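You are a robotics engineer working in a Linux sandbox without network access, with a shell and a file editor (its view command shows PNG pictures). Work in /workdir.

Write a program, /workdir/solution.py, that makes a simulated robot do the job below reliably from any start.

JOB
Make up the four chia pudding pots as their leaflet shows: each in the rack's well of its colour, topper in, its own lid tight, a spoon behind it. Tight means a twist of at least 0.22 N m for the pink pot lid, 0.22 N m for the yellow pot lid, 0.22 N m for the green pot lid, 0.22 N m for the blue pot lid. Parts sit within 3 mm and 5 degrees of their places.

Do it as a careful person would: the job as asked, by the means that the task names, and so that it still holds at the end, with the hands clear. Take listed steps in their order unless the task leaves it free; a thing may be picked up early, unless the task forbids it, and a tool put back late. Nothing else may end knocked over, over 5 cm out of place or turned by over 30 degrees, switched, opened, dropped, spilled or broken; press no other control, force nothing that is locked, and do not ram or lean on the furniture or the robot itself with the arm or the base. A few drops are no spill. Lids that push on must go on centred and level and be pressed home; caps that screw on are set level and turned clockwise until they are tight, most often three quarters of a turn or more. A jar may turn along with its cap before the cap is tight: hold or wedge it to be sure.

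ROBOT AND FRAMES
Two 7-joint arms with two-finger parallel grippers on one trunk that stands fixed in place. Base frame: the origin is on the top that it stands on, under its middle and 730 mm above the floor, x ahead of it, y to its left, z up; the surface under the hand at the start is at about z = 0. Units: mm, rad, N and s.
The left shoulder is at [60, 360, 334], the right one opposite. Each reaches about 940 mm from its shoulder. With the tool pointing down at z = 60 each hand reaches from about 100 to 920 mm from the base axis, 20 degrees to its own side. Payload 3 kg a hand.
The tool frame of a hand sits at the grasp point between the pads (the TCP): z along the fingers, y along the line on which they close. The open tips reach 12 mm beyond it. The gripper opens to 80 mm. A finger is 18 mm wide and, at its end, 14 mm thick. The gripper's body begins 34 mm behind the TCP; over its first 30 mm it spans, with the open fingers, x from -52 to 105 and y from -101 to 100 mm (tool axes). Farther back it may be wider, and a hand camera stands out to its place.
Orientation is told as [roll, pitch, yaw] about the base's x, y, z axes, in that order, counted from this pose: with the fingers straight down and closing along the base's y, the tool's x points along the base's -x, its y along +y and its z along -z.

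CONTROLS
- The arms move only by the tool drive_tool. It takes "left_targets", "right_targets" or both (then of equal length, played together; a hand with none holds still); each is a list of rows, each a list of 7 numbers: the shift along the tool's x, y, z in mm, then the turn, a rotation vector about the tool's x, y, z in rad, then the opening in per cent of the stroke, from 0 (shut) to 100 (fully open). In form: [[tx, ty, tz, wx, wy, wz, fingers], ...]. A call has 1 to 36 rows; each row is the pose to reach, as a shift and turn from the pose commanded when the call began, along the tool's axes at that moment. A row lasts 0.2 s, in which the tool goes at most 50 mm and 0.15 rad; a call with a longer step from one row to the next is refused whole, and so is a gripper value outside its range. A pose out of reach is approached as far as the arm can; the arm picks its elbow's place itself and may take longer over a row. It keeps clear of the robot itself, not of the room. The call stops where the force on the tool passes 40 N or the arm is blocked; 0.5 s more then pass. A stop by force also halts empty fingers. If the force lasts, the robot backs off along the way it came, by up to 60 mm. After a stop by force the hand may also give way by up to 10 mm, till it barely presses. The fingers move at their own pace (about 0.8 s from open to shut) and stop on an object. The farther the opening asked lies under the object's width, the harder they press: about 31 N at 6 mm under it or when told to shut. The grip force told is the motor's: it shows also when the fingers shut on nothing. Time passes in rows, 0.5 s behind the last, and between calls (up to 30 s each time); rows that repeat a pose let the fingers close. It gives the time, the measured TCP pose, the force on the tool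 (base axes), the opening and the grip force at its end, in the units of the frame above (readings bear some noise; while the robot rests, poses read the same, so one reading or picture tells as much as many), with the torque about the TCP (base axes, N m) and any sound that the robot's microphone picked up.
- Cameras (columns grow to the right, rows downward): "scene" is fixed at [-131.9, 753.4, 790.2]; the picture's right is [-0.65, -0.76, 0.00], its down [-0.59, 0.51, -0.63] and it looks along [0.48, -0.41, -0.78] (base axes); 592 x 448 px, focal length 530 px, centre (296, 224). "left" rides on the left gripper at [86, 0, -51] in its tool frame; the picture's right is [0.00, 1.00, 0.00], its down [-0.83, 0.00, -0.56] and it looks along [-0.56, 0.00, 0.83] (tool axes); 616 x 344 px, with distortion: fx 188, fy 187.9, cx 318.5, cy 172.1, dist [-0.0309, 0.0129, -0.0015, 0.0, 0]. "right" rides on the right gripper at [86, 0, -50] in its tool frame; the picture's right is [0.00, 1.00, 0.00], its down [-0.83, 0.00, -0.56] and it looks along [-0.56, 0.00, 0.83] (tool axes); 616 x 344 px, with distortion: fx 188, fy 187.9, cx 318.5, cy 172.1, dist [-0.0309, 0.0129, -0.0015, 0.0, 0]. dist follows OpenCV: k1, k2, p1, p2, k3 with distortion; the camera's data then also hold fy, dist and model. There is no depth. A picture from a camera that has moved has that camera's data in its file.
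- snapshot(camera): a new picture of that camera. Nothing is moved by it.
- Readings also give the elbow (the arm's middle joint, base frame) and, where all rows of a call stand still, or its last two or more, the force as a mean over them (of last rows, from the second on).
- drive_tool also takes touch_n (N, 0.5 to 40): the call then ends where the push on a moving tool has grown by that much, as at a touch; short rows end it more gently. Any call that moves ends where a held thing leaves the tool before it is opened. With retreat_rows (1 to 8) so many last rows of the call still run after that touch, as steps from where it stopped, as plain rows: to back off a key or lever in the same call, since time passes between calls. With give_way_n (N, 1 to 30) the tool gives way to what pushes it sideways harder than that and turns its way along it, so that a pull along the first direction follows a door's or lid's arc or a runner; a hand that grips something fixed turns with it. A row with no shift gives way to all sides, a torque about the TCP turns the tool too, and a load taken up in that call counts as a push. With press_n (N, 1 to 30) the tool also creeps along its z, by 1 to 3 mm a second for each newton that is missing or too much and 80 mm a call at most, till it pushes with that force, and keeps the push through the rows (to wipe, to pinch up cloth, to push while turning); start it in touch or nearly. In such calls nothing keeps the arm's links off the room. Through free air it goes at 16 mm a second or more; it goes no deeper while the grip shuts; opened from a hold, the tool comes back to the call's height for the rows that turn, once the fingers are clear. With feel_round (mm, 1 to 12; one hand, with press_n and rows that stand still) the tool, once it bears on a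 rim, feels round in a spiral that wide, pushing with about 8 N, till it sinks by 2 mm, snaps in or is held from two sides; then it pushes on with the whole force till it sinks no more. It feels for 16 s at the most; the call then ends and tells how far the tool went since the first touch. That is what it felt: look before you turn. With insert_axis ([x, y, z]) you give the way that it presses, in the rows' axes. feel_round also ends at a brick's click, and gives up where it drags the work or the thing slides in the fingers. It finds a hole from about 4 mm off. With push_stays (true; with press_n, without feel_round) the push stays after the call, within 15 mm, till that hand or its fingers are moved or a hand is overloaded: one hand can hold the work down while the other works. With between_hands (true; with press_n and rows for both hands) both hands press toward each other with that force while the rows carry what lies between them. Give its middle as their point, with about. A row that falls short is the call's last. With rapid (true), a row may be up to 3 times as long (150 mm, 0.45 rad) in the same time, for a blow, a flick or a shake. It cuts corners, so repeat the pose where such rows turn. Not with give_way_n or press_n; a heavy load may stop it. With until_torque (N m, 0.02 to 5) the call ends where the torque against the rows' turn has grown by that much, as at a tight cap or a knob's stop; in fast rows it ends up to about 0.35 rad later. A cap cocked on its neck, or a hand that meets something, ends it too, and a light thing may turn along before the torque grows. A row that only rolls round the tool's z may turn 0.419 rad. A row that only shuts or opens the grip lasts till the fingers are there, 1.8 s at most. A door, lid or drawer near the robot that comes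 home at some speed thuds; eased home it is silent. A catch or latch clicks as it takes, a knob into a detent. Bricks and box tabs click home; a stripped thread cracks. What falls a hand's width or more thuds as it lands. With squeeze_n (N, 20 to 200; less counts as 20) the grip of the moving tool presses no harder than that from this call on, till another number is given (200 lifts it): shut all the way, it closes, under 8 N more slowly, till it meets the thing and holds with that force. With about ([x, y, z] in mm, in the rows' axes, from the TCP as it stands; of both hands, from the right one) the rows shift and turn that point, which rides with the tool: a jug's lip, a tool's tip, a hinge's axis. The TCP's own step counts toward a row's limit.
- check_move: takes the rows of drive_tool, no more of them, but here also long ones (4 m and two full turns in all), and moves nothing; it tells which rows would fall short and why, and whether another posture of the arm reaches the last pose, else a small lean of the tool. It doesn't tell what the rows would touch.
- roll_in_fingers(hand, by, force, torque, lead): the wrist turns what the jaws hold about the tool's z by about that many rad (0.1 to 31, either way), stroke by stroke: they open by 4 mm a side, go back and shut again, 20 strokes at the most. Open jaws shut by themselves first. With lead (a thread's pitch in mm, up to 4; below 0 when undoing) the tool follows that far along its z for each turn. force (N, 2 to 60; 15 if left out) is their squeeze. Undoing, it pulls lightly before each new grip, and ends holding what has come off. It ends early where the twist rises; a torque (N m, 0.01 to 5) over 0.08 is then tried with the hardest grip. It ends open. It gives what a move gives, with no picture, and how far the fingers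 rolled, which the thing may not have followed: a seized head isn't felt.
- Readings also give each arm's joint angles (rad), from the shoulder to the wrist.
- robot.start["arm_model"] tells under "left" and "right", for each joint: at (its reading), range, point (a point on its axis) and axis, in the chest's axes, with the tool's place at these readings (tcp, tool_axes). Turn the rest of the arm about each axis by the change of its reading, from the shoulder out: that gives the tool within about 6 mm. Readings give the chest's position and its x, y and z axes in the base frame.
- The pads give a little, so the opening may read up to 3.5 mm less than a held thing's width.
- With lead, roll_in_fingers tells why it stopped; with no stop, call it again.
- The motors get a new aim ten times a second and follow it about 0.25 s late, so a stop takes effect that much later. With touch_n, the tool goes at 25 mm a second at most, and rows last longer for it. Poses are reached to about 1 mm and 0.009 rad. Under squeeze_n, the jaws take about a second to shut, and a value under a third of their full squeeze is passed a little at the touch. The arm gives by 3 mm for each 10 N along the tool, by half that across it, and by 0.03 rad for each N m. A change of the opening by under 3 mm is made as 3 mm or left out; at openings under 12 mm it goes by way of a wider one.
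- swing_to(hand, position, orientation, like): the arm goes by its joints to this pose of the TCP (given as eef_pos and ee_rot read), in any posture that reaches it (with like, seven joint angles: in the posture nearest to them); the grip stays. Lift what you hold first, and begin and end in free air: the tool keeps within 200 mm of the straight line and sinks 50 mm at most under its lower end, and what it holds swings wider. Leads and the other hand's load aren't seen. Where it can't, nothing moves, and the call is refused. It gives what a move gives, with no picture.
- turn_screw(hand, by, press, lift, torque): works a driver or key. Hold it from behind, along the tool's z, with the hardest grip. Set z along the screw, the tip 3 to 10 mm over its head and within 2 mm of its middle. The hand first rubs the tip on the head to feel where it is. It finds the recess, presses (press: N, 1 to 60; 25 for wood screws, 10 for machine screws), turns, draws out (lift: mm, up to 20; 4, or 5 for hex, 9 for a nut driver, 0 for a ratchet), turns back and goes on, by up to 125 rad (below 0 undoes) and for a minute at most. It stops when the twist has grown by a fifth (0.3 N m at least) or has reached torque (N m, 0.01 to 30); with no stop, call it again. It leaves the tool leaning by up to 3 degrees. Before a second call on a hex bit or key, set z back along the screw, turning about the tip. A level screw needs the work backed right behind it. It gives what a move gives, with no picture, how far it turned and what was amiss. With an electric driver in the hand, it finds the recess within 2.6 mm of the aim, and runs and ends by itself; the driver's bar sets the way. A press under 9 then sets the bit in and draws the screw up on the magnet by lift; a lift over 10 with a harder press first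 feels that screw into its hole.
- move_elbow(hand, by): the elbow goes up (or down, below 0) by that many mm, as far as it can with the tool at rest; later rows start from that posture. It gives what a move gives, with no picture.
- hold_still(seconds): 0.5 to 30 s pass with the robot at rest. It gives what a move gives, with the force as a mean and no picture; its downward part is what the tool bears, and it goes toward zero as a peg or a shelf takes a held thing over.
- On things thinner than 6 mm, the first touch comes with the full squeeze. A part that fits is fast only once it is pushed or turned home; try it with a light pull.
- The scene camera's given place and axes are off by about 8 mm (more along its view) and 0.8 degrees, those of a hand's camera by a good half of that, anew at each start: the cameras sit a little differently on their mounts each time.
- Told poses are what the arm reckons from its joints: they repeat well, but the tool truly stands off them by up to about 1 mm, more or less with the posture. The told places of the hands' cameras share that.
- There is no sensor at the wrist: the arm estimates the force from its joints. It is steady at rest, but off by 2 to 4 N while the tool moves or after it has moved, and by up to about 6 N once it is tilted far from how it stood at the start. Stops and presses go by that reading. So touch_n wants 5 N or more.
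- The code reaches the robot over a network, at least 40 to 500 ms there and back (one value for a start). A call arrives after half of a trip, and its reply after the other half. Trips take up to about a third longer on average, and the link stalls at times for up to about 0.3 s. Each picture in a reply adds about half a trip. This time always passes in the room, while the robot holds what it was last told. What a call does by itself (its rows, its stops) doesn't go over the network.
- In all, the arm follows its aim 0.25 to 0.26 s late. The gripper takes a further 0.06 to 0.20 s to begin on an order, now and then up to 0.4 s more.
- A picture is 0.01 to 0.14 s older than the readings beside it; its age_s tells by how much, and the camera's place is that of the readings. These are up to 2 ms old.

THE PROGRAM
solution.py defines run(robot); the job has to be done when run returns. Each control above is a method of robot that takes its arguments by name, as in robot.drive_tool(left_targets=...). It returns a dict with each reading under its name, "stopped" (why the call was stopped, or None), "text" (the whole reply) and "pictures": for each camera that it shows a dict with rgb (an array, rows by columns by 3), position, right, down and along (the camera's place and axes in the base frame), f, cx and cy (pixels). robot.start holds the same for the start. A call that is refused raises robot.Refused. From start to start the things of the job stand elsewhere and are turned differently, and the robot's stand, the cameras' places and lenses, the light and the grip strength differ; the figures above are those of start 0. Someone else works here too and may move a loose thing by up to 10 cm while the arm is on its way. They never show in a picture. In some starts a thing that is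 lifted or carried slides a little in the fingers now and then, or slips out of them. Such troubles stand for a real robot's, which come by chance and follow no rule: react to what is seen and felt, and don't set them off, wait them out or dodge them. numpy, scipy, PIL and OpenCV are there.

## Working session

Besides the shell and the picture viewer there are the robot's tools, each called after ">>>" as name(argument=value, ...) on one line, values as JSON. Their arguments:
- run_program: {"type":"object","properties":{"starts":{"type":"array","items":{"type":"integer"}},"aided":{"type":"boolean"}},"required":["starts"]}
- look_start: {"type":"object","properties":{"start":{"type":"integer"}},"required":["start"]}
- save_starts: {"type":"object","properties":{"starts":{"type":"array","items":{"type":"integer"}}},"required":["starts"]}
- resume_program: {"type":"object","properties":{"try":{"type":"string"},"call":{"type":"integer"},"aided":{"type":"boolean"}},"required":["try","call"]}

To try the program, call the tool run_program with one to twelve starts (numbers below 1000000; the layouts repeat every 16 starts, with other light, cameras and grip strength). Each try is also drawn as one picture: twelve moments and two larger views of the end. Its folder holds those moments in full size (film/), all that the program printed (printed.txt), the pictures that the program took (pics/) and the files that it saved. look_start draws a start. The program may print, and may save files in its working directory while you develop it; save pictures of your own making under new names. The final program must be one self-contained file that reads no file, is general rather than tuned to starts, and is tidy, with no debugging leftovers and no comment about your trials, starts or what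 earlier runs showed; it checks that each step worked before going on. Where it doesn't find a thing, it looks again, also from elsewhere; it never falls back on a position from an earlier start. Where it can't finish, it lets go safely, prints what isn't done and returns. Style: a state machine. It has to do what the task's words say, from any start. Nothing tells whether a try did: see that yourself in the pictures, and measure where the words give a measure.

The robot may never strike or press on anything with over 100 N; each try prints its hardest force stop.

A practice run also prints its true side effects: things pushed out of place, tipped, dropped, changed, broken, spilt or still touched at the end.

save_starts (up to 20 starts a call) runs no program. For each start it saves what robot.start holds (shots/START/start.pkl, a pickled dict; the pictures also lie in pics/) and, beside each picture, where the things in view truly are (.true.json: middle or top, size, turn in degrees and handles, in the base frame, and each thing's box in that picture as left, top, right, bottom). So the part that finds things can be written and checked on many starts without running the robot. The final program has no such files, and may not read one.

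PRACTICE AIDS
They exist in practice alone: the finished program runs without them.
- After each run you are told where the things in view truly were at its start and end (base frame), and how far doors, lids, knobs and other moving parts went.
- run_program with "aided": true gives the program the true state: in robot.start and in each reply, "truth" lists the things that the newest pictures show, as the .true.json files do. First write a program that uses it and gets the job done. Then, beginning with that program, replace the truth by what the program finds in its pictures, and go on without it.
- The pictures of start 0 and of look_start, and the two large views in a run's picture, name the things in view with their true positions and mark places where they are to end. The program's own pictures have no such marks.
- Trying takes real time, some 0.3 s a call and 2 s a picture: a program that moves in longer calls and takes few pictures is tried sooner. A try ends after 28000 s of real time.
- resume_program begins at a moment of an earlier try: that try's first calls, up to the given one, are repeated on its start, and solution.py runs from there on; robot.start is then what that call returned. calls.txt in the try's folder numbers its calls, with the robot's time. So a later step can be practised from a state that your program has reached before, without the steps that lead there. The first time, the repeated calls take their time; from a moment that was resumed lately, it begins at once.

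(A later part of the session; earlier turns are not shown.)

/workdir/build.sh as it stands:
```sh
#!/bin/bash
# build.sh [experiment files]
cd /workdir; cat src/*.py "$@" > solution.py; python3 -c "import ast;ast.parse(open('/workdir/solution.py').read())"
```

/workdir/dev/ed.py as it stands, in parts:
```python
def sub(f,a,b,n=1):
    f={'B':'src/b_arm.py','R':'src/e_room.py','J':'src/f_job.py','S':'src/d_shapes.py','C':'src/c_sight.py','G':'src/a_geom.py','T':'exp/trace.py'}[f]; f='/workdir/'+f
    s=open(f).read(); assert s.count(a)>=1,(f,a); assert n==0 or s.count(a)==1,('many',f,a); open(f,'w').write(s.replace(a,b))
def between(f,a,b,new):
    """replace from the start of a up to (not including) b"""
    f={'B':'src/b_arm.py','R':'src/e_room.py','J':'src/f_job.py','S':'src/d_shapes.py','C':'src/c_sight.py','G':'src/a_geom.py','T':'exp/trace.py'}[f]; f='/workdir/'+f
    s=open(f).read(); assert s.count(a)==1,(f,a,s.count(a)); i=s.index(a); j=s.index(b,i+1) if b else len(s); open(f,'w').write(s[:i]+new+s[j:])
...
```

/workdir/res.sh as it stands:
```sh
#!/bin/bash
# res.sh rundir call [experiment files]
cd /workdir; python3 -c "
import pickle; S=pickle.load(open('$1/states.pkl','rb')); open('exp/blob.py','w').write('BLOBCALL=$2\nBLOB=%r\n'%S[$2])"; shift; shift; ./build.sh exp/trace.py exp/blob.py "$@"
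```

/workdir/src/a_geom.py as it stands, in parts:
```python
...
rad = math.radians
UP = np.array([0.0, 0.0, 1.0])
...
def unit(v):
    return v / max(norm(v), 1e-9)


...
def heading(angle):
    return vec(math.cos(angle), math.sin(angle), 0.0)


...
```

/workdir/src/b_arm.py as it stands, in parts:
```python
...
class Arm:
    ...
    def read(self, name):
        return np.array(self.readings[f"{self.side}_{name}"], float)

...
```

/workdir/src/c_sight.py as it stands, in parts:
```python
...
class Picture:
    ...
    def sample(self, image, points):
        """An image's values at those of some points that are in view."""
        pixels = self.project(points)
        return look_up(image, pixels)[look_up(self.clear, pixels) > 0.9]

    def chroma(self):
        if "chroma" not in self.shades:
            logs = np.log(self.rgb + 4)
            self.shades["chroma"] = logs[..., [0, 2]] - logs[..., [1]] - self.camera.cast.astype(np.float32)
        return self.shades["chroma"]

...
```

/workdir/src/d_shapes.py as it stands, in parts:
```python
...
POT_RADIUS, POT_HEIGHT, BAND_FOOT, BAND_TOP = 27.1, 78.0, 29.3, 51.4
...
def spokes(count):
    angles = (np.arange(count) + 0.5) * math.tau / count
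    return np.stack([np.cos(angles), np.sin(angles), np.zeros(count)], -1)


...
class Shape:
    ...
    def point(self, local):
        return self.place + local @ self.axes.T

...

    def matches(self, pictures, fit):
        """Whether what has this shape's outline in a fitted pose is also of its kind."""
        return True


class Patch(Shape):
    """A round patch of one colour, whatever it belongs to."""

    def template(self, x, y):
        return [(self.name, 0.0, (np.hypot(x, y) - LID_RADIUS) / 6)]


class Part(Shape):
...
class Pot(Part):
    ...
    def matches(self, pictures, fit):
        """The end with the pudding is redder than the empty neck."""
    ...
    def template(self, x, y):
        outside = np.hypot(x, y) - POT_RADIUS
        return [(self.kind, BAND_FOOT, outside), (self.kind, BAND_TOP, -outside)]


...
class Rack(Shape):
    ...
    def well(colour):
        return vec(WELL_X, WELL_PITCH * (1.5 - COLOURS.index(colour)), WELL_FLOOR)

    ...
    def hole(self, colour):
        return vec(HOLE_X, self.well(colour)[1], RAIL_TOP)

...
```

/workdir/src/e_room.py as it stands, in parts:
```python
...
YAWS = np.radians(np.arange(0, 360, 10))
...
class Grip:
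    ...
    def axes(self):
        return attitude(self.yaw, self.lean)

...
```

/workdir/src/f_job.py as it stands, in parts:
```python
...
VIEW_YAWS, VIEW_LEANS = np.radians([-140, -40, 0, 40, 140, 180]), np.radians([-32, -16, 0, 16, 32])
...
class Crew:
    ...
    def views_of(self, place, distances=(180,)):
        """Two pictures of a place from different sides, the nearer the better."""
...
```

```bash
cd /workdir && sed -n 1,400p src/f_job.py
```

```text
# ---------------------------------------------------------------------------------------------
# Looking about
# ---------------------------------------------------------------------------------------------

LOOKING_DOWN = rad(34)
SURVEY_VIEWS = (("right", 390, -130), ("right", 390, 130), ("left", 390, 520), ("left", 390, 260))
SPARE_VIEWS = (("left", 450, 390), ("left", 330, 680), ("right", 450, 0), ("right", 420, -330))
SURVEY_SHIFTS = (0, 60, -60)
VIEW_YAWS, VIEW_LEANS = np.radians([-140, -40, 0, 40, 140, 180]), np.radians([-32, -16, 0, 16, 32])
TABLE_MIDDLE, TABLE_HALF = vec(330, 170), vec(320, 620)
ANY_WAY_UP = [rot_z(rad(yaw)) @ rot_y(rad(tilt)) for tilt in range(0, 181, 45) for yaw in range(0, 360, 45)
              if tilt % 180 or not yaw]
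ASTRAY_SPREAD = vec(15, 15, 15, 0.5, 0.5, 0.5)


class Crew:
    """The two arms in the room: one works while the other is parked, and both look for things."""

    def __init__(self, robot):
        self.arms = {side: Arm(robot, side) for side in ("right", "left")}
        self.room = Room(self.arms.values())
        self.parked = set()
        self.worker = self.load = None
        self.mishap = None  # where the hand was when something last went wrong

    def travel(self, arm, point, yaw, lean):
        load = self.load if arm is self.worker else None
        way = self.room.way_to(arm, point, yaw, lean, load)
        if way is None and load is None:
            arm.swing_home()
            way = self.room.way_to(arm, point, yaw, lean)
        if way is None:
            raise Trouble(f"the {arm.side} arm finds no way")
        arm.travel(way)

    def park(self, arm):
        if arm not in self.parked:
            self.travel(arm, arm.home, arm.bearing(arm.home), 0)
            self.parked.add(arm)

    def make_way_for(self, arm):
        for other in self.arms.values():
            if other is not arm:
                self.park(other)
        self.parked.discard(arm)
        self.worker = arm

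    def go(self, arm, point, yaw, lean):
        self.make_way_for(arm)
        self.travel(arm, point, yaw, lean)

    def view_from(self, side, x, y):
        arm = self.arms[side]
        self.go(arm, vec(x, y, 340), 0, LOOKING_DOWN)
        return arm.camera.snap()

    def views_of(self, place, distances=(180,)):
        """Two pictures of a place from different sides, the nearer the better."""
        options, yaws, pictures = [], [], []
        for arm, yaw, lean, away in product(self.arms.values(), self.room.rack.yaw + VIEW_YAWS, VIEW_LEANS, distances):
            axes = attitude(yaw, lean)
            point = at_height(place - away * heading(yaw), 260) - axes @ arm.camera.seat[0]
            cost = self.room.cost(arm, [point], axes, FULL_OPENING, least_margin=8)
            aside = abs(math.atan2(away, 260 - place[2]) + lean - LOOKING_DOWN)
            options.append((cost + 10 * aside + 0.1 * away + 20 * (arm in self.parked), arm, point, yaw, lean))
        for cost, arm, point, yaw, lean in sorted(options, key=lambda option: option[0]):
            if len(pictures) < 2 and cost < math.inf and all(abs(wrap(yaw - taken)) > 1 for taken in yaws):
                self.make_way_for(arm)
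                arm.opening = FULL_OPENING
                way = self.room.way_to(arm, point, yaw, lean)
                if way:
                    arm.travel(way)
                    yaws.append(yaw)
                    pictures.append(arm.camera.snap())
        if not pictures:
            raise Trouble("no hand can go to look")
        return pictures

    def calibrate(self, arm, pictures):
        """Learn a camera's error and colour cast from the rack, seen from three sides."""
        rack, camera = self.room.rack, arm.camera
        for swivel in np.radians([-90, 0, 90]) - arm.outward * rad(25):
            options = []
            for along, lean in ((along, rad(lean)) for along in range(-130, 131, 20) for lean in (10, 20, 30)):
                point = rack.point(vec(20, along, 180))
                yaw = arm.bearing(point) + swivel
                axes = attitude(yaw, lean)
                merit = min(arm.margin(point, axes), 25) - 0.1 * abs(along) - 6 * lean - 0.2 * arm.intrusion(point, axes)
                options.append((merit, tuple(point), yaw, lean))
            _, point, yaw, lean = max(options)
            self.go(arm, vec(*point), yaw, lean)
            pictures.append(camera.snap())
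        own = [picture for picture in pictures if picture.camera is camera]
        fit = fit_shape(rack.outline, own, rack.place, rack.axes, rack.spread, (10, 8, 6, 4, 3, 2, 2), calibrate=True)
        if not fit.holds(0.5):
            raise Trouble(f"the {arm.side} camera does not show the rack where it was found")
        rack.take(fit)
        camera.error = fit.camera_error
        floors = [np.vstack([p.sample(p.chroma(), rack.point(rack.well(colour) + 8 * spokes(24))) for p in own]) - chroma
                  for colour, chroma in WELL_CHROMA.items()]
        camera.cast += np.mean([np.median(floor, 0) for floor in floors if len(floor)], 0)
        for picture in own:
            picture.renew()

    def find(self, shape, pictures, centre=TABLE_MIDDLE, half_size=TABLE_HALF):
        """Look for a thing that stands on the table, and take its pose. Tells whether it was found."""
        others = self.room.blocks([shape]) if isinstance(shape, Part) else []
        fits = []
        guesses = search(shape, pictures, centre, half_size, count=14 if others else 2)
        for place, axes in guesses + [(at_height(shape.place, 0), rot_z(shape.yaw))]:
            if all(block.distance(place + UP) > shape.radius - 8 for block in others if block.top > 1):
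                fits += [fit_shape(shape.outline, pictures, place, rot_z(turn) @ axes, shape.spread) for turn in shape.twins]
        fits = [fit for fit in fits if fit.holds(shape.least_support, 40) and shape.matches(pictures, fit)]
        if fits:
            shape.take(max(fits, key=lambda fit: fit.merit))
        return bool(fits)

    def find_astray(self, part, pictures, centre, half_size, heights):
        """Look for a part that lies any way up, perhaps on other things. Tells whether it was found."""
        part.astray, others = True, self.room.blocks([part])
        middles = [middle for cue, z in product(part.patches, heights)
                   for middle, _ in search(Patch(cue), pictures, centre, vec(half_size, half_size), z, count=3)]
        fits = []
        for middle, axes in product(middles + [part.middle], ANY_WAY_UP):
            near = sorted(pictures, key=lambda picture: norm(picture.eye - middle))[:2]
            guess = middle - part.height / 2 * axes[:, 2]
            fit = fit_shape(part.outline, near, guess, axes, ASTRAY_SPREAD, (12, 8, 5, 3, 2))
            points = fit.place + part.body() @ fit.axes.T
            possible = points[:, 2].min() > -6 and all(block.distance(points.mean(0)) > 0 for block in others)
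            if possible and fit.holds(part.least_support, 40) and part.matches(near, fit):
                fits.append(fit)
        if fits:
            part.take(max(fits, key=lambda fit: fit.merit))
        return bool(fits)

    def confirm(self, shape, pictures):
        """Refine a thing's pose. Tells whether it still is about where it was."""
        fit = fit_shape(shape.outline, pictures, shape.place, shape.axes, shape.spread, (8, 5, 3, 2))
        there = fit.holds(shape.least_support) and shape.matches(pictures, fit)
        if there:
            shape.take(fit)
        return there

    def locate_rack(self, pictures):
        if not self.find(self.room.rack, pictures, self.room.rack.place, vec(130, 130)):
            raise Trouble("the rack is not where it was")

    def find_rack(self, pictures, spare):
        rack = self.room.rack
        while not any(self.find(rack, [picture]) for picture in pictures[::-1]):
            if not spare:
                raise Trouble("the rack is nowhere to be seen")
            pictures.append(self.view_from(*spare.pop(0)))
        for side in ("left", "right"):
            if not self.arms[side].camera.error.any():
                self.calibrate(self.arms[side], pictures)
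        self.confirm(rack, pictures)

    def survey(self, shift):
        """Find the rack and all that is not in it yet, from further places if need be."""
        room = self.room
        first, spare = ([(side, x, y + shift) for side, x, y in views] for views in (SURVEY_VIEWS, SPARE_VIEWS))
        pictures = [self.view_from(*view) for view in first]
        room.parts = room.rack.inside()
        room.carve(pictures)
        self.find_rack(pictures, spare)
        wanted = [room.comb] + sorted((part for part in room.kit if part not in room.parts), key=lambda p: p.astray)
        for part in room.kit:
            part.astray = False
        while True:
            for shape in list(wanted):
                if self.find(shape, pictures):
                    wanted.remove(shape)
                    room.parts += [shape] if isinstance(shape, Part) else shape.spoons
            if not wanted or not spare:
                break
            room.carve(pictures)
            pictures += [self.view_from(*spare.pop(0)) for _ in spare[:2]]
            room.carve(pictures)
        for part in (part for part in wanted if part in room.kit and self.mishap is not None):
            room.parts += [part] if self.find_astray(part, pictures, self.mishap, 350, (25, 60, 95)) else []
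        room.carve(pictures)


# ---------------------------------------------------------------------------------------------
# The job
# ---------------------------------------------------------------------------------------------

class State(Enum):
    SURVEY = auto()
    STAND_UP = auto()
    HAND_OVER = auto()
    MAKE_ROOM = auto()
    CHOOSE = auto()
    FETCH = auto()
    LAY_DOWN = auto()
    INSERT = auto()
    TIGHTEN = auto()
    TURN = auto()
    CHECK = auto()
    RELEASE = auto()
    SET_DOWN = auto()
    INSPECT = auto()
    FINISH = auto()
    END = auto()


@dataclass
class Step:
    """One thing to do for the pot of one colour. Stages are taken in the leaflet's order."""
    stage: int
    state: State
    shape: type
    colour: str
    text: str
    done: bool = False
    tries: int = 0

    def takes(self, part):
        return isinstance(part, self.shape) and part.kind in (self.colour, TOPPING[self.colour], "spoon")


RECIPE = ((0, State.FETCH, Pot, "{} pot in its well"), (1, State.FETCH, Topper, "topper in the {} pot"),
          (2, State.FETCH, Lid, "{} lid on"), (2, State.TIGHTEN, Lid, "{} lid tight"),
          (3, State.FETCH, Spoon, "spoon behind the {} pot"), (3, State.TURN, Spoon, "spoon facing the {} pot"))
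AFTER_TROUBLE = {State.SURVEY: State.SURVEY, State.CHECK: State.SURVEY, State.RELEASE: State.SET_DOWN,
                 State.SET_DOWN: State.FINISH, State.INSPECT: State.CHOOSE, State.FINISH: State.END}
MOST_TRIES, MOST_SURVEYS, MOST_INSPECTIONS, MOST_MOVES, MOST_REMEDIES = 5, 15, 3, 2, 8
LIGHT_PUSH, MEDIUM_PUSH, _, FIRM_PUSH = PUSH_STEPS = (10.0, 18.0, 24.0, 29.0)
TIGHT_TWIST = 0.26
RUN_DOWN, LONGEST_STROKE, FIRM_STROKE = rad(470), rad(240), rad(45)
LID_OPENING, BOWL_OPENING, BOWL_TIPS, BOWL_THICKNESS = 70.0, 22.0, 95.5, 5.0
MOST_PECKS, PECK_AREA = 30, 1.3
MEETING, MEETING_LEAN = vec(460, 0, 320), rad(-50)
ASIDE = np.radians([0, 45, -45, 90, -90])


class Job(Crew):
    def __init__(self, robot):
        super().__init__(robot)
        self.refused = robot.Refused
        self.steps = [Step(stage, state, shape, colour, text.format(colour))
                      for colour in COLOURS for stage, state, shape, text in RECIPE]
        self.step = self.grip = self.spot = None
        self.suspect = None  # a part that, if it is lost, may be in the step's place
        self.surveys = self.inspections = 0

    def run(self):
        states = {State.SURVEY: self.look_round, State.STAND_UP: self.stand_up, State.HAND_OVER: self.hand_over,
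                  State.MAKE_ROOM: self.make_room, State.CHOOSE: self.choose,
                  State.FETCH: self.fetch, State.LAY_DOWN: self.lay_down, State.INSERT: self.insert,
                  State.TIGHTEN: self.tighten, State.TURN: self.turn, State.CHECK: self.check,
                  State.RELEASE: self.release, State.SET_DOWN: self.set_down, State.INSPECT: self.inspect,
                  State.FINISH: self.finish}
        state = State.SURVEY
        while state is not State.END:
            try:
                state = states[state]()
            except (Trouble, self.refused) as trouble:
                print(f"{self.step.text if self.step else 'Looking round'}: {trouble}")
                state = AFTER_TROUBLE.get(state, State.RELEASE)

    def look_round(self):
        self.surveys += 1
        if self.surveys > MOST_SURVEYS:
            return State.FINISH
        self.survey(SURVEY_SHIFTS[(self.surveys - 1) % len(SURVEY_SHIFTS)])
        return State.STAND_UP

    def upcoming(self):
        """The next open step of each pot; a pot whose step has been given up is left as it is."""
        steps = [next((s for s in self.steps if s.colour == colour and not s.done), None) for colour in COLOURS]
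        return [step for step in steps if step and step.tries < MOST_TRIES]

    def choose(self):
        if not self.upcoming():
            return State.INSPECT if self.inspections < MOST_INSPECTIONS else State.FINISH
        self.step = min(self.upcoming(), key=lambda step: (step.stage, step.tries, step.state is State.FETCH))
        self.step.tries += 1
        self.grip = self.suspect = None
        return self.step.state

    # -- Taking a part ------------------------------------------------------------------------

    def loose_parts(self):
        return [part for part in self.room.parts if not part.astray and part not in self.room.rack.inside()]

    def way_to_seat(self, arm, load, seat, before=()):
        """The yaw at which a hand can lower a load to a seat and the route there, or None."""
        for _, yaw in seat_yaws(self.room, arm, load, seat)[:12:2]:
            over, _ = load.tool_pose(seat.place + seat.rise * UP, yaw)
            down_and_up = [load.tool_pose(seat.place + up * UP, yaw) for up in (-4, ABOVE, 2 * ABOVE)]
            way = self.room.way_to(arm, over, yaw, load.lean, load, before, down_and_up)
            if way:
                return yaw, way
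        return None

    def carry_to(self, seat):
        """Bring the load over a seat. Gives the hand's yaw there."""
        found = self.way_to_seat(self.grip.arm, self.load, seat)
        if not found:
            raise Trouble(f"the hand cannot bring the {self.load.part.name} to its place")
        self.grip.arm.travel(found[1])
        self.check_load()
        return found[0]

    def spot_for_load(self):
        spots = spots_for(self.room, self.arms.values(), self.load.part)
        return next((spot for spot in spots if self.way_to_seat(self.grip.arm, self.load, spot)), None)

    def approach(self, parts, seat):
        """Bring a hand to where it can take one of some parts and carry it to a seat. Tells whether one can."""
        grips = [grip for part in parts for grip in grips_for(self.room, self.arms.values(), part, seat)]
        for grip in sorted(grips, key=lambda g: g.cost + 2 * (g.arm in self.parked))[:16]:
            arm, poses = grip.arm, [(place, grip.axes) for place in grip.places()]
            self.make_way_for(arm)
            arm.opening = FULL_OPENING
            way = self.room.way_to(arm, grip.lookout(), grip.yaw, grip.lean, after=poses)
            if way:
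                self.grip = grip
                arm.travel(way)
                if seat is None or self.way_to_seat(arm, grip.load(), seat, poses + poses[::-1]):
                    return True
        return False

    def pick_up(self):
        grip = self.grip
        arm, part = grip.arm, grip.part
        picture = arm.camera.snap()
        if not self.confirm(self.room.comb if isinstance(part, Spoon) else part, [picture]):
            raise Trouble(f"the {part.name} is not where it was")
        if isinstance(part, Spoon):
            if not self.confirm(part, [picture]):
                self.room.comb.spoons.remove(part)
                raise Trouble("the spoon is not in its slot")
            grip.yaw = yaw_of(part.axes, 2)
        hover, over, around = grip.places()
        arm.opening = grip.opening
        arm.move_to(hover, grip.axes)
        if arm.is_barred(over, grip.axes, 9) or arm.is_barred(around, grip.axes):
            raise Trouble(f"the fingers met something beside the {part.name}")
        arm.close_on(part.width, part.name)
        self.load, self.suspect = grip.load(arm.pose), part
        arm.move([(over, grip.axes), (hover, grip.axes)])
        self.check_load()

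    def fetch(self):
        step, room = self.step, self.room
        parts = [part for part in self.loose_parts() if step.takes(part)]
        if not parts:
            self.suspect = next((part for part in room.kit if step.takes(part) and part not in room.parts), None)
            raise Trouble("the part has not been found")
        if not self.approach(parts, room.seat_for(parts[0], step.colour)):
            raise Trouble(f"no hand can take the {parts[0].name}")
        self.pick_up()
        if self.grip.lean > STEADY_LEAN:
            self.spot = self.spot_for_load()
            if self.spot:
                return State.LAY_DOWN
        return State.INSERT

    def stand_up(self):
        """Look closely at a part that lies astray, and take up what has to be moved so that it stands again."""
        room, arms = self.room, self.arms.values()
        self.step = self.grip = self.suspect = None
        for stray in (part for part in room.parts if part.astray and part.moves < MOST_REMEDIES):
            stray.moves += 1
            pictures = self.views_of(stray.middle, (80, 180, 260))
            if not self.find_astray(stray, pictures, stray.middle, 60, stray.middle[2:]):
                raise Trouble(f"the {stray.name} is not where it was")
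            for _, part, self.spot in remedies(room, arms, stray)[:8]:
                if self.approach([part], self.spot):
                    self.pick_up()
                    return State.LAY_DOWN if self.spot else State.HAND_OVER
        return State.MAKE_ROOM

    def hand_over(self):
        """Hold out a part that is upside down, and let the other hand take it by its other end."""
        giver, part = self.grip.arm, self.load.part
        taker = next(arm for arm in self.arms.values() if arm is not giver)
        yaw, self.load.tilt = taker.outward * math.pi / 2, math.pi / 2
        away = 110 * heading(yaw)
        self.travel(giver, MEETING - away, yaw, MEETING_LEAN)
        self.measure_load(giver.camera.snap())
        giver.settle_at(*self.load.tool_pose(MEETING, yaw))
        self.check_load()
        point = giver.place + giver.axes @ (self.load.place + (part.tips + tip_drop(0)) * self.load.axes[:, 2])
        level = attitude(-yaw, -math.pi / 2)
        across = level @ rot_z(-yaw)
        self.parked.discard(taker)
        taker.opening = FULL_OPENING
        self.travel(taker, point + away, -yaw, MEETING_LEAN)
        taker.move([(point + away, level), (point + away, across), (point + 0.4 * away, across)])
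        if taker.is_barred(point, across):
            raise Trouble(f"the fingers met something beside the {part.name}")
        taker.close_on(part.width, part.name)
        giver.set_opening(FULL_OPENING)
        part.rest_on(Seat(part.middle - part.extent(tilt_of(part.axes)) * UP))
        self.worker, self.grip = taker, Grip(0, taker, part, taker.bearing(part.place), 0.0)
        self.load = self.grip.load()
```

```bash
cd /workdir && sed -n 400,800p src/f_job.py
```

```text
        self.load = self.grip.load()
        giver.move([(MEETING - away, giver.axes), (MEETING - away, attitude(yaw, MEETING_LEAN))])
        self.park(giver)
        taker.move([(point, level), (point, attitude(-yaw, MEETING_LEAN))])
        self.check_load()
        self.spot = self.spot_for_load()
        if not self.spot:
            raise Trouble(f"there is no room for the {part.name}")
        return State.LAY_DOWN

    def make_room(self):
        """Take up a part if the pots in the rack would be in the way of the hand that is to fetch it."""
        room, arms = self.room, self.arms.values()
        self.step = self.grip = self.suspect = None
        parts = [part for part in self.loose_parts() if isinstance(part, (Topper, Lid)) and part.moves < MOST_MOVES]
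        for part in sorted(parts, key=lambda p: p.moves):
            spots = spots_for(room, arms, part) if hemmed_in(room, arms, part) else ()
            self.spot = next((spot for spot in spots if grips_for(room, arms, part, spot)), None)
            if self.spot and self.approach([part], self.spot):
                part.moves += 1
                self.pick_up()
                return State.LAY_DOWN
        return State.CHOOSE

    def lay_down(self):
        """Put the load on a bare spot of the table, from which it is taken anew."""
        arm, part, yaw = self.grip.arm, self.load.part, self.carry_to(self.spot)
        righted = part.astray and self.spot.yaw is None
        if righted:
            self.measure_load(arm.camera.snap())
            yaw = self.carry_to(self.spot)
        arm.is_barred(*self.load.tool_pose(self.spot.place - UP, yaw))
        self.let_go()
        self.suspect = None
        part.rest_on(self.spot)
        if not part.astray and not self.find(part, [arm.camera.snap()], part.place, vec(40, 40)) and righted:
            raise Trouble(f"the {part.name} does not stand")
        return State.CHOOSE if self.step else State.STAND_UP

    def holding(self):
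        return self.load is not None and abs(self.grip.arm.width - self.load.part.width) < 4

    def check_load(self):
        if not self.holding():
            raise Trouble(f"the {self.load.part.name} has left the fingers")

    # -- Putting it in place ------------------------------------------------------------------

    def measure_load(self, picture):
        """See how the part lies in the fingers by now."""
        load = self.load
        place, axes = picture.tool_place + picture.tool_axes @ load.place, picture.tool_axes @ load.axes
        frame = picture.tool_axes @ attitude(0, load.lean).T
        fits = [fit_shape(load.part.outline, [picture], start, axes, load.part.play, (8, 5, 3, 2), frame)
                for start in place - np.outer((0, 5, 10, 15), frame[:, 2])]
        fit = max(fits, key=lambda f: f.support - 0.02 * norm(f.place - place))
        if fit.holds(0.3):
            load.place = picture.tool_axes.T @ (fit.place - picture.tool_place)
            load.axes = picture.tool_axes.T @ fit.axes
        picture.hide(picture.tool_place + load.points() @ picture.tool_axes.T)

    def shows_rack(self, picture):
        """Whether a picture bears out the rack's pose. The more edges it shows, the more it may correct it."""
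        rack = self.room.rack
        fit = fit_shape(rack.outline, [picture], rack.place, rack.axes, vec(4, 4, 1, 0, 0, 0.01), (8, 5, 3, 2))
        shown = fit.holds(0.52) and norm(fit.place - rack.place) < fit.count / 25
        if shown:
            rack.take(fit)
        return shown

    def measure_seat(self, picture, seat):
        """Where a point of the rack is, by the edges round it."""
        rack = self.room.rack
        fit = fit_shape(rack.outline_round(seat, 100), [picture], rack.place, rack.axes, vec(1, 1, 1, 0, 0, 0), (2, 2))
        return fit.place + fit.axes @ seat if fit.holds(0.5, 40) else rack.point(seat)

    def look_past_load(self):
        """Find the rack anew from higher up and aside, where the load hides less of it."""
        arm = self.grip.arm
        yaw, _ = yaw_and_lean(arm.axes)
        lean = max(self.load.lean, 0)
        axes = attitude(yaw, lean)
        points = [at_height(arm.place + 80 * heading(yaw + turn), 170 + norm(self.load.place)) for turn in ASIDE]
        point = min(points, key=lambda p: max(EASY, self.room.cost(arm, [p], axes, arm.width)))
        self.travel(arm, arm.within_reach(point, axes), yaw, lean)
        picture = arm.camera.snap()
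        self.measure_load(picture)
        self.locate_rack([picture])

    def aim(self, doubt):
        """Bring the load over its seat and look. Gives the seat's place and the hand's yaw."""
        arm, load, colour = self.grip.arm, self.load, self.step.colour
        if doubt:
            self.look_past_load()
        for _ in range(4):
            yaw, lean = self.carry_to(self.room.seat_for(load.part, colour)), load.lean
            picture = arm.camera.snap()
            self.measure_load(picture)
            if not doubt and not self.shows_rack(picture):
                return self.aim(doubt=True)
            foot = self.measure_seat(picture, self.room.rack.seat(load.part, colour))
            if norm((load.tool_pose(foot, yaw)[0] - arm.place)[:2]) < 8 and abs(load.lean - lean) < rad(4):
                return foot, yaw
        raise Trouble(f"the {load.part.name} does not keep still in the fingers")

    def short_of(self, foot):
        arm = self.grip.arm
        return (arm.place + arm.axes @ self.load.place - foot)[2]

    def lower_round_part(self, foot, yaw):
        arm, part = self.grip.arm, self.load.part
        point, axes = self.load.tool_pose(foot, yaw)
        arm.settle_at(point + (part.entry - part.seat + 6) * UP, axes)
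        if not arm.feel_to(point - 4 * UP, axes):
            arm.feel_to(point - 12 * UP, axes)
        for _ in range(2):
            self.check_load()
            if self.short_of(foot) < part.tolerance:
                return True
            arm.stay(2, feel_round=3, **arm.pressing(LIGHT_PUSH))
            arm.ease_off()
        return self.short_of(foot) < part.tolerance

    def lower_spoon(self, foot, yaw):
        """Peck for the hole, each time where it most likely is after the misses so far."""
        arm, load, depth = self.grip.arm, self.load, Spoon.entry - Spoon.seat
        offsets = np.array(list(product(np.arange(-6, 6.1, 0.3), np.arange(-4.5, 4.6, 0.3), [0])))
        places, chance = foot + offsets @ rot_z(yaw).T, np.exp(-0.5 * (offsets ** 2) @ vec(0.25, 0.45, 0))
        for _ in range(MOST_PECKS):
            point, axes = load.tool_pose(places[chance.argmax()], yaw)
            arm.settle_at(point + (depth + 4) * UP, axes)
            for push in (5, 10):
                if self.short_of(foot) > 1:
                    arm.feel_to(point, axes, push)
            self.check_load()
            if self.short_of(foot) < Spoon.tolerance:
                return True
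            missed = arm.place + arm.axes @ load.place
            chance *= 1 - 0.8 * np.exp(-((places - missed)[:, :2] ** 2).sum(1) / PECK_AREA)
            arm.move_to(arm.place + 4 * UP)
        return False

    def insert(self):
        arm, part = self.grip.arm, self.load.part
        lower = self.lower_spoon if isinstance(part, Spoon) else self.lower_round_part
        for doubt in (False, True, True):
            if lower(*self.aim(doubt)):
                break
            arm.move_to(arm.place + ABOVE * UP)
        else:
            raise Trouble(f"the {part.name} does not go in")
        self.put_in_rack(part, arm.axes @ self.load.axes)
        self.let_go()
        if not part.is_at(self.look_at([arm.camera.snap()], part)):
            return State.CHECK
        self.step.done = True
        return State.CHOOSE

    def put_in_rack(self, part, axes):
        rack = self.room.rack
        part.rest_on(Seat(rack.point(rack.seat(part, self.step.colour))))
        if isinstance(part, Spoon):
            part.stand(at_height(part.place, Pot.seat), axes)
            if part in self.room.comb.spoons:
                self.room.comb.spoons.remove(part)
        rack.filling(type(part), self.step.colour).append(part)
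        if part not in self.room.parts:
            self.room.parts.append(part)

    def let_go(self):
        arm, part = self.grip.arm, self.load.part
        self.load = None
        arm.set_opening(part.width + (27 if isinstance(part, Spoon) else 12))
        away = arm.place - 45 * arm.axes[:, 2] if isinstance(part, Spoon) else arm.place + 20 * UP
        arm.move([(away, arm.axes), (away + 35 * UP, arm.axes)])

    def look_at(self, pictures, part):
        """How a part in the rack sits, or None if it is not there."""
        fits = [fit_shape(part.outline, pictures, part.place + up * UP, part.axes, part.leeway, (8, 5, 3, 2))
                for up in part.rests]
        fit = max(fits, key=lambda f: f.support - 0.005 * norm(f.place - part.place))
        return fit if fit.holds(0.75 * part.least_support) and part.matches(pictures, fit) else None

    # -- Turning a part in its place ------------------------------------------------------------

    def hover_for(self, sweeps, tips, opening):
        """Bring a hand over some fingertips' place, for the first of some sweeps that it can make."""
        for sweep in sweeps[:20]:
            arm, turning = sweep.arm, sweep.poses(tips)
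            self.make_way_for(arm)
            arm.opening = opening
            way = self.room.way_to(arm, sweep.point(tips) + ABOVE * UP, sweep.first, sweep.lean,
                                   after=turning + sweep.poses(tips + 2 * ABOVE * UP)[-1:])
            if way:
                arm.travel(way)
                return sweep
        raise Trouble("no hand can turn it")

    def come_down(self, sweep, tips, part):
        arm, (point, axes) = sweep.arm, sweep.poses(tips)[0]
        arm.settle_at(point + 28 * UP, axes)
        if arm.is_barred(point, axes):
            raise Trouble(f"the fingers met something beside the {part.name}")

    def screw(self, sweep, lid, angle, push, **options):
        """One stroke: grip a lid, push on it, turn it and let go. Gives the reason of an early stop."""
        arm = sweep.arm
        behind = (sweep.first - yaw_and_lean(arm.axes)[0] + 0.2) % math.tau - 0.2
        if behind > 0.05:
            back = replace(sweep, first=sweep.first - behind, last=sweep.first).poses(lid.place + Lid.tips * UP)
            arm.move(back)
            arm.settle_at(*back[-1], shift=1.5)
        arm.close_on(Lid.width, lid.name)
        for part_push in (value for value in PUSH_STEPS if value <= push):
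            arm.stay(3, **arm.pressing(part_push))
        stopped = arm.spin(-angle, **arm.pressing(push), **options)
        lid.place[2] = max(lid.place[2] - THREAD_DEPTH * angle / THREAD_TURN, Lid.seat - THREAD_DEPTH)
        arm.ease_off()
        arm.set_opening(LID_OPENING)
        return stopped

    def tighten(self):
        """Run a lid down its thread, then twist it under a firm push, which keeps the pot from turning along."""
        room, stack = self.room, self.room.rack.stacks[self.step.colour]
        lid = stack[-1]
        sweeps = sweeps_for(room, self.arms.values(), lid.place + (Lid.tips - 2) * UP, LID_OPENING, stack, TURNING_LEANS)
        sweeps.sort(key=lambda s: 0.1 * s.cost + 4 * s.lean + 0.5 * (s.arm in self.parked) - min(s.span, math.pi))
        sweep = self.hover_for(sweeps, lid.place + Lid.tips * UP, LID_OPENING)
        arm = sweep.arm
        fit = self.look_at([arm.camera.snap()], lid)
        if fit is None:
            raise Trouble(f"the {lid.name} is not on its pot")
        lid.place = at_height(fit.place, lid.place[2])
        self.come_down(sweep, lid.place + Lid.tips * UP, lid)
        strokes = math.ceil(RUN_DOWN / min(sweep.span, LONGEST_STROKE))
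        for _ in range(strokes):
            self.screw(sweep, lid, RUN_DOWN / strokes, LIGHT_PUSH if self.step.tries == 1 else MEDIUM_PUSH)
        short = min(sweep.span, FIRM_STROKE)
        snug = any(not self.screw(sweep, lid, short, FIRM_PUSH) for _ in range(3))
        stops = (self.screw(sweep, lid, short, FIRM_PUSH, until_torque=TIGHT_TWIST) for _ in range(4))
        tight = snug and any("the torque" in str(stop) for stop in stops)
        arm.move_to(arm.place + ABOVE * UP)
        fit = self.look_at([arm.camera.snap()], lid)
        if not tight or fit is None or fit.place[2] > Lid.seat - THREAD_DEPTH / 2:
            raise Trouble(f"the {lid.name} has not come down tight")
        self.step.done = True
        return State.CHOOSE

    def turn(self):
        """Take a standing spoon by the faces of its bowl, push it home and turn its hollow toward the pot."""
        room, rack, colour = self.room, self.room.rack, self.step.colour
        spoon = rack.spoons[colour][0]
        for _ in range(3):
            tips, turns = spoon.point(BOWL_TIPS * UP), []
            for free in sweeps_for(room, self.arms.values(), tips, BOWL_OPENING, rack.inside([colour]), [0.0]):
                firsts = spoon.yaw + math.pi * (np.arange(-4, 4) + 0.5)
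                for first in firsts[(firsts <= free.first) & (firsts >= free.last)]:
                    for wanted in (rack.yaw - spoon.yaw) % math.tau - vec(0, math.tau):
                        last = np.clip(first + wanted, free.last, free.first)
                        cost = 0.1 * free.cost + 10 * abs(first + wanted - last) + abs(wanted) + (free.arm in self.parked)
                        turns.append(replace(free, cost=cost, first=first, last=last))
            sweep = self.hover_for(sorted(turns, key=lambda s: s.cost), tips, BOWL_OPENING)
            arm = sweep.arm
            picture = arm.camera.snap()
            if not self.shows_rack(picture):
                self.locate_rack([picture])
                if norm(spoon.point(BOWL_TIPS * UP) - tips) > 5:
                    continue
            hole = self.measure_seat(picture, rack.hole(colour))
            self.come_down(sweep, spoon.point(BOWL_TIPS * UP), spoon)
            arm.close_on(BOWL_THICKNESS, spoon.name)
            turning = sweep.poses(at_height(hole, Pot.seat + BOWL_TIPS))
            if arm.place[2] > turning[0][0][2] + 3:
                arm.move_to(at_height(hole, arm.place[2]))
                arm.feel_to(*turning[0])
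            arm.move([(at_height(point, arm.place[2]), axes) for point, axes in turning])
            spoon.stand(rack.point(at_height(rack.hole(colour), Pot.seat)), rot_z(sweep.last - sweep.first) @ spoon.axes)
            arm.set_opening(BOWL_OPENING)
            arm.move_to(arm.place + ABOVE * UP)
            if abs(wrap(rack.yaw - spoon.yaw)) < rad(2):
                self.step.done = True
                return State.CHOOSE
        raise Trouble("the spoon could not be turned far enough")

    # -- Checking, making good, and the end -----------------------------------------------------

    def audit(self, colour):
        """Look at the uppermost part in a well and at its spoon, and open the steps that do not hold.

        A part that sits askew is loose again where it is. Tells whether none has been lost.
        """
        rack, count = self.room.rack, len(self.room.parts)
        pictures = self.views_of(rack.point((rack.well(colour) + rack.hole(colour)) / 2))
        self.locate_rack(pictures)
        for part in rack.stacks[colour][-1:] + rack.spoons[colour]:
            fit, steps = self.look_at(pictures, part), [s for s in self.steps if s.colour == colour and s.takes(part)]
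            if fit and isinstance(part, Lid):
                part.place[2] = np.clip(fit.place[2], Lid.seat - THREAD_DEPTH, Lid.seat)
                steps[1].done &= fit.place[2] < Lid.seat - THREAD_DEPTH / 2
            if fit and isinstance(part, Spoon) and (fit.place[2] > Pot.seat + 4 or fit.tilt > rad(5)):
                part.take(fit)
                steps[1].done = False
            if part.is_at(fit) or (fit and isinstance(part, Spoon)):
                steps[0].done = True
                continue
            rack.filling(type(part), colour).remove(part)
            for step in steps:
                step.done = False
            if fit and fit.place[2] > part.seat + 1.5:
                part.place = fit.place
            else:
                self.room.parts.remove(part)
        return len(self.room.parts) == count

    def check(self):
        """See whether the step's part is in its place after all, or no longer is."""
        step, rack = self.step, self.room.rack
        if step is None:
            return State.SURVEY
        if self.suspect is not None and self.suspect not in rack.inside():
            self.put_in_rack(self.suspect, self.worker.axes)
        if any(step.takes(part) for part in rack.inside([step.colour])) and self.audit(step.colour):
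            return State.CHOOSE
        return State.SURVEY

    def inspect(self):
        """Look at all four pots once more."""
        rack = self.room.rack
        self.inspections += 1
        colours = sorted(COLOURS, key=lambda colour: norm(rack.point(rack.well(colour)) - self.worker.place))
        none_lost = all([self.audit(colour) for colour in colours if rack.inside([colour])])
        if not self.upcoming():
            return State.FINISH
        return State.CHOOSE if none_lost else State.SURVEY

    def put_back(self):
        """Take the load back to where it came from."""
        grip, load = self.grip, self.load
        hover, over, around = grip.places()
        lean = grip.lean if grip.hold else load.lean
        self.travel(grip.arm, hover, grip.yaw, lean)
        grip.arm.move_to(over)
        grip.arm.feel_to(around - 5 * UP, attitude(grip.yaw, lean))
        self.let_go()
        self.suspect = None

    def release(self):
        """Get the working hand empty and clear."""
        arm = self.worker
        self.mishap = arm.place
        arm.ease_off()
        if self.holding():
            self.put_back()
        else:
            if self.grip and not self.suspect:
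                self.room.barred.append((self.grip.places()[-1], self.grip.axes))
            self.load = None
            arm.set_opening(min(arm.width + 12, FULL_OPENING) if arm.opening == 0 else arm.opening)
            arm.move_to(arm.within_reach(arm.place + ABOVE * UP, arm.axes))
        return State.CHECK

    def set_down(self):
        """Lower a load that cannot be taken back onto what is under it."""
        if self.holding():
            self.worker.feel_to(at_height(self.worker.place, 0), self.worker.axes)
            self.let_go()
        self.load = None
        return State.SURVEY

    def finish(self):
        left = [step.text for step in self.steps if not step.done]
        print("Not done: " + "; ".join(left) if left else "All four pots are made up.")
        side = self.worker.side if self.worker else "left"
        self.view_from(*min((view for view in SURVEY_VIEWS if view[0] == side),
                            key=lambda view: abs(view[2] - self.room.rack.place[1])))
        return State.END


def run(robot):
    Job(robot).run()
```

```bash
cd /workdir && cat > /tmp/e1.py <<'EOF'
exec(open('/workdir/dev/ed.py').read())
between(S,'''    def matches(self, pictures, fit):
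        """The end with the pudding is redder''','''    def template(self, x, y):
        outside = np.hypot(x, y) - POT_RADIUS''','''    def matches(self, pictures, fit):
        """Seen from the side, the end with the pudding is redder than the empty neck."""
        middle = fit.place + self.height / 2 * fit.axes[:, 2]
        side_on = [p for p in pictures if abs(unit(p.eye - middle) @ fit.axes[:, 2]) < 0.38]
        if not self.astray or fit.tilt < rad(30) or not side_on:
            return True
        ends = [fit.place + np.vstack([12 * spokes(8) + z * UP for z in heights]) @ fit.axes.T
                for heights in ((8, 12, 16), (66, 70, 74))]
        pudding, neck = (np.concatenate([p.sample(p.chroma()[..., 0], end) for p in side_on]) for end in ends)
        return min(len(pudding), len(neck)) < 10 or np.median(pudding) > np.median(neck)

''')
sub(J,'''    def views_of(self, place, distances=(180,)):
        """Two pictures of a place from different sides, the nearer the better."""
        options, yaws, pictures = [], [], []
        for arm, yaw, lean, away in product(self.arms.values(), self.room.rack.yaw + VIEW_YAWS, VIEW_LEANS, distances):
''','''    def views_of(self, place, sides):
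        """Two pictures of a place from different ones of some (yaw, distance) sides, the nearer the better."""
        options, yaws, pictures = [], [], []
        for arm, (yaw, away), lean in product(self.arms.values(), sides, VIEW_LEANS):
''')
sub(J,'''            pictures = self.views_of(stray.middle, (80, 180, 260))
''','''            sides = [(yaw, away) for yaw, away in product(YAWS[::3], (80, 180, 260))
                     if abs(away * heading(yaw) @ stray.axes[:, 2]) < 85]
            pictures = self.views_of(stray.middle, sides)
''')
sub(J,'''        pictures = self.views_of(rack.point((rack.well(colour) + rack.hole(colour)) / 2))
''','''        sides = [(rack.yaw + yaw, 180) for yaw in VIEW_YAWS]
        pictures = self.views_of(rack.point((rack.well(colour) + rack.hole(colour)) / 2), sides)
''')
EOF
python3 /tmp/e1.py; cat dev/ed.py; grep -n "def matches" -A14 src/d_shapes.py | sed -n 15,45p; cat exp/trace.py; cat exp/fall.py exp/n2.py
```

```text
def sub(f,a,b,n=1):
    f={'B':'src/b_arm.py','R':'src/e_room.py','J':'src/f_job.py','S':'src/d_shapes.py','C':'src/c_sight.py','G':'src/a_geom.py','T':'exp/trace.py'}[f]; f='/workdir/'+f
    s=open(f).read(); assert s.count(a)>=1,(f,a); assert n==0 or s.count(a)==1,('many',f,a); open(f,'w').write(s.replace(a,b))
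def between(f,a,b,new):
    """replace from the start of a up to (not including) b"""
    f={'B':'src/b_arm.py','R':'src/e_room.py','J':'src/f_job.py','S':'src/d_shapes.py','C':'src/c_sight.py','G':'src/a_geom.py','T':'exp/trace.py'}[f]; f='/workdir/'+f
    s=open(f).read(); assert s.count(a)==1,(f,a,s.count(a)); i=s.index(a); j=s.index(b,i+1) if b else len(s); open(f,'w').write(s[:i]+new+s[j:])
G,B,C,S,R,J,T='GBCSRJT'
157-
--
217:    def matches(self, pictures, fit):
218-        """Seen from the side, the end with the pudding is redder than the empty neck."""
219-        middle = fit.place + self.height / 2 * fit.axes[:, 2]
220-        side_on = [p for p in pictures if abs(unit(p.eye - middle) @ fit.axes[:, 2]) < 0.38]
221-        if not self.astray or fit.tilt < rad(30) or not side_on:
222-            return True
223-        ends = [fit.place + np.vstack([12 * spokes(8) + z * UP for z in heights]) @ fit.axes.T
224-                for heights in ((8, 12, 16), (66, 70, 74))]
225-        pudding, neck = (np.concatenate([p.sample(p.chroma()[..., 0], end) for p in side_on]) for end in ends)
226-        return min(len(pudding), len(neck)) < 10 or np.median(pudding) > np.median(neck)
227-
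228-    def template(self, x, y):
229-        outside = np.hypot(x, y) - POT_RADIUS
230-        return [(self.kind, BAND_FOOT, outside), (self.kind, BAND_TOP, -outside)]
231-
--
253:    def matches(self, pictures, fit):
254-        """It shows its topping, or else its white wall."""
255-        points = fit.place + (np.vstack([5 * spokes(12), 10 * spokes(12)]) + TOPPING_TOP * UP) @ fit.axes.T
256-        from_above = [p for p in pictures if not self.astray or self.shows_topping((p.eye - fit.place) @ fit.axes)]
257-        cue = self.patches[bool(from_above)]
258-        shown = np.concatenate([p.sample(p.shade(cue), points) for p in from_above or pictures])
259-        return len(shown) > 0 and shown.mean() > 0.5
260-
261-    def template(self, x, y):
262-        return [(cue, TOPPER_HEIGHT, np.abs(np.hypot(x, y) - TOPPER_RIM) - 2) for cue in ("light", "grey")]
263-
264-
265-class Lid(Part):

# ---- development only ----
import pickle, time, traceback
np.set_printoptions(precision=1, suppress=True)
SAVED=[]; LOG=open('log.txt','w'); NCALL=[0]; JOB=[None]
def log(*a): print(*a,file=LOG,flush=True)
class Spy:
    def __init__(s,r): s.r=r; s.start=r.start; s.Refused=r.Refused
    def __getattr__(s,n):
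        def f(**k):
            NCALL[0]+=1
            out=getattr(s.r,n)(**k)
            if n=='snapshot':
                a=JOB[0].arms[k['camera']]
                SAVED.append(dict(tag=str(JOB[0].step.text if JOB[0].step else 'survey'),side=a.side,pic=out['pictures'][a.side],place=a.place,axes=a.axes,width=a.width,truth=out.get('truth'),error=a.camera.error.copy(),cast=a.camera.cast.copy(),call=NCALL[0]))
                log('#%d pic %d'%(NCALL[0],len(SAVED)-1))
            elif n=='check_move':
                if 'short' in out['text']: log('#%d check'%NCALL[0],out['text'][:250])
            elif n in('move_elbow','swing_to'):
                log('#%d %s t%.0f'%(NCALL[0],n,out['clock']),out[k['hand']+'_joint angles'],out[k['hand']+'_elbow'],out['stopped'])
            else:
                side='left' if 'left_targets' in k or k.get('hand')=='left' else 'right'; rows=k.get(side+'_targets',[])
                g=lambda x:np.array(out[side+'_'+x],float); ax=Rotation.from_euler('xyz',g('ee_rot')).as_matrix()@FINGERS_DOWN
                o=''.join(' %s=%s'%(x,k[x]) for x in k if 'targets' not in x and x!='insert_axis')
                log('#%d %s%d t%.0f'%(NCALL[0],side[0],len(rows),out['clock']),g('eef_pos'),np.degrees(yaw_and_lean(ax)),'F',g('ft_force'),'Mz %.2f w%.1f'%(g('moment')[2],g('grip_width'))+o,*([g('joint angles')] if abs(ax[2,2])<.4 else []),*(['STOP',out['stopped'][:200]] if out['stopped'] else []),*(['SOUND',out[x]] for x in out if 'sound' in x or 'heard' in x))
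                if 'feel_round' in k: log('    ',[ (x,out[x]) for x in out if 'feel' in x or 'felt' in x])
            return out
        return f
_pr=print
def print(*a,**k):
    _pr(*a,**k)
    if 'file' not in k: log('!!',*a)
_fit=fit_shape; FITS=[]
def fit_shape(outline,pictures,place,axes,*a,**k):
    f=_fit(outline,pictures,place,axes,*a,**k)
    n=getattr(getattr(outline,'__self__',None),'name','near')
    if len(a) and a[0] is ASTRAY_SPREAD: return f
    if len(pictures)<=2 or f.support>.35: log('   fit',n,f.place,'d',f.place-place,'tilt %.1f sup %.2f n %d'%(math.degrees(f.tilt),f.support,f.count))
    if len(pictures)==1: FITS.append((len(SAVED)-1,n,f.place,f.axes,f.support))
    return f
def _wrap(cls,name,show=None):
    old=getattr(cls,name)
    def new(self,*a,**k):
        if not show: log('==',name,self.step.text if self.step else '')
        r=old(self,*a,**k)
        if show: log('  ',name,show(self,r))
        return r
    setattr(cls,name,new)
for n in ('look_round','stand_up','hand_over','make_room','lay_down','fetch','insert','tighten','turn','check','release','set_down','inspect','finish'): _wrap(Job,n)
_wrap(Job,'approach',lambda s,r:'%s %s %s cost %.0f yaw %.0f lean %.0f hold %s+%.0f tilt %.0f'%((g:=s.grip).arm.side,g.part.name,g.part.place,g.cost,math.degrees(g.yaw),math.degrees(g.lean),g.hold,g.raised,math.degrees(g.tilt)) if r else 'NONE')
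_wrap(Job,'find_astray',lambda s,r:'%s %s'%(r,[(p.name,p.middle,round(math.degrees(tilt_of(p.axes))),round(math.degrees(yaw_of(p.axes,2)))) for p in s.room.kit if p.astray]))
_wrap(Job,'measure_load',lambda s,r:'%s lean %.1f'%(s.load.place,math.degrees(s.load.lean)))
_wrap(Job,'hover_for',lambda s,w:'%s lean %.0f %.0f -> %.0f'%(w.arm.side,*np.degrees([w.lean,w.first,w.last])))
_wrap(Job,'look_at',lambda s,f:'None' if f is None else '%s tilt %.1f sup %.2f'%(f.place,math.degrees(f.tilt),f.support))
_wrap(Job,'short_of',lambda s,r:'%.1f'%r)
_wrap(Job,'look_past_load',lambda s,r:'%s'%s.room.rack.place)
_wrap(Job,'aim',lambda s,r:'%s'%r[0])
import io,zlib,base64,enum
STATES={}
class Pk(pickle.Pickler):
    def persistent_id(s,o):
        if isinstance(o,Spy): return 'ROBOT'
        if isinstance(o,State): return 'State.'+o.name
        if isinstance(o,type) and globals().get(o.__name__) is o and o.__module__==Job.__module__: return o.__name__
        if o is JOB[0].refused: return 'REFUSED'
    def reducer_override(s,o):
        if type(o).__module__==Job.__module__ and not isinstance(o,(type,State)): return object.__new__,(type(o),),o.__dict__
        return NotImplemented
def freeze(job):
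    for a in job.arms.values(): a.readings={k:v for k,v in a.readings.items() if k not in('pictures','truth','text')}
    c=job.room.clutter; job.room.clutter=np.clip(c,-100,100).round().astype(np.int8)
    b=io.BytesIO(); Pk(b).dump(job); job.room.clutter=c; STATES[NCALL[0]]=base64.b85encode(zlib.compress(b.getvalue())).decode()
_choose=Job.choose
def _ch(self):
    freeze(self); log('STATE',NCALL[0]); return _choose(self)
Job.choose=_ch
def regrid(c):
    if c.shape!=VOXEL_COUNTS: c=np.concatenate([c[:,:1].repeat(10,1),c],1)
    return c.astype(float)
def thaw(blob,spy):
    class Un(pickle.Unpickler):
        def persistent_load(s,i): return spy if i=='ROBOT' else spy.Refused if i=='REFUSED' else eval(i)
    job=Un(io.BytesIO(zlib.decompress(base64.b85decode(blob)))).load(); job.room.clutter=regrid(job.room.clutter)
    job.__dict__.setdefault('mishap',job.room.rack.place)
    for p in job.room.kit+job.room.parts+job.room.comb.spoons:
        p.__dict__.setdefault('astray',False); p.__dict__.setdefault('patches',type(p)(p.name,p.kind).patches if not isinstance(p,Spoon) else [])
    lr=Job.look_round
    def once(self): Job.look_round=lr; return State.CHOOSE
    Job.look_round=once
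    return job
def run(robot):
    if 'BLOB' in globals(): NCALL[0]=BLOBCALL; JOB[0]=job=thaw(BLOB,Spy(robot))
    else: JOB[0]=job=Job(Spy(robot))
    try: (globals().get('experiment') or Job.run)(job)
    except Exception: log(traceback.format_exc()); print(traceback.format_exc()[-600:])
    finally:
        pickle.dump(STATES,open('states.pkl','wb')); pickle.dump(SAVED,open('saved.pkl','wb')); pickle.dump(FITS,open('fits.pkl','wb'))
        pickle.dump(dict(rack=(job.room.rack.place,job.room.rack.axes),clutter=job.room.clutter.astype(np.float16),cams={s:(a.camera.error,a.camera.cast) for s,a in job.arms.items()}),open('world.pkl','wb'))
def experiment(job):
    # survey, stand up, then stop at the first CHOOSE after the part is in
    Job.look_round=LR
    ch=Job.choose; n=[0]
    def choose(self):
        n[0]+=1
        return State.END if n[0]>NCH else ch(self)
    Job.choose=choose
    for s in job.steps: s.tries=0
    job.surveys=0
    job.run()
LR=Job.look_round; NCH=1
_ch2=Job.choose; NCH=[0]
def _stop(self):
    NCH[0]+=1
    if NCH[0]>2: return State.END
    return _ch2(self)
Job.choose=_stop
```

```bash
cd /workdir && ./res.sh runs/054_start1057 212 exp/fall.py && echo ok
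```

```text
ok
```

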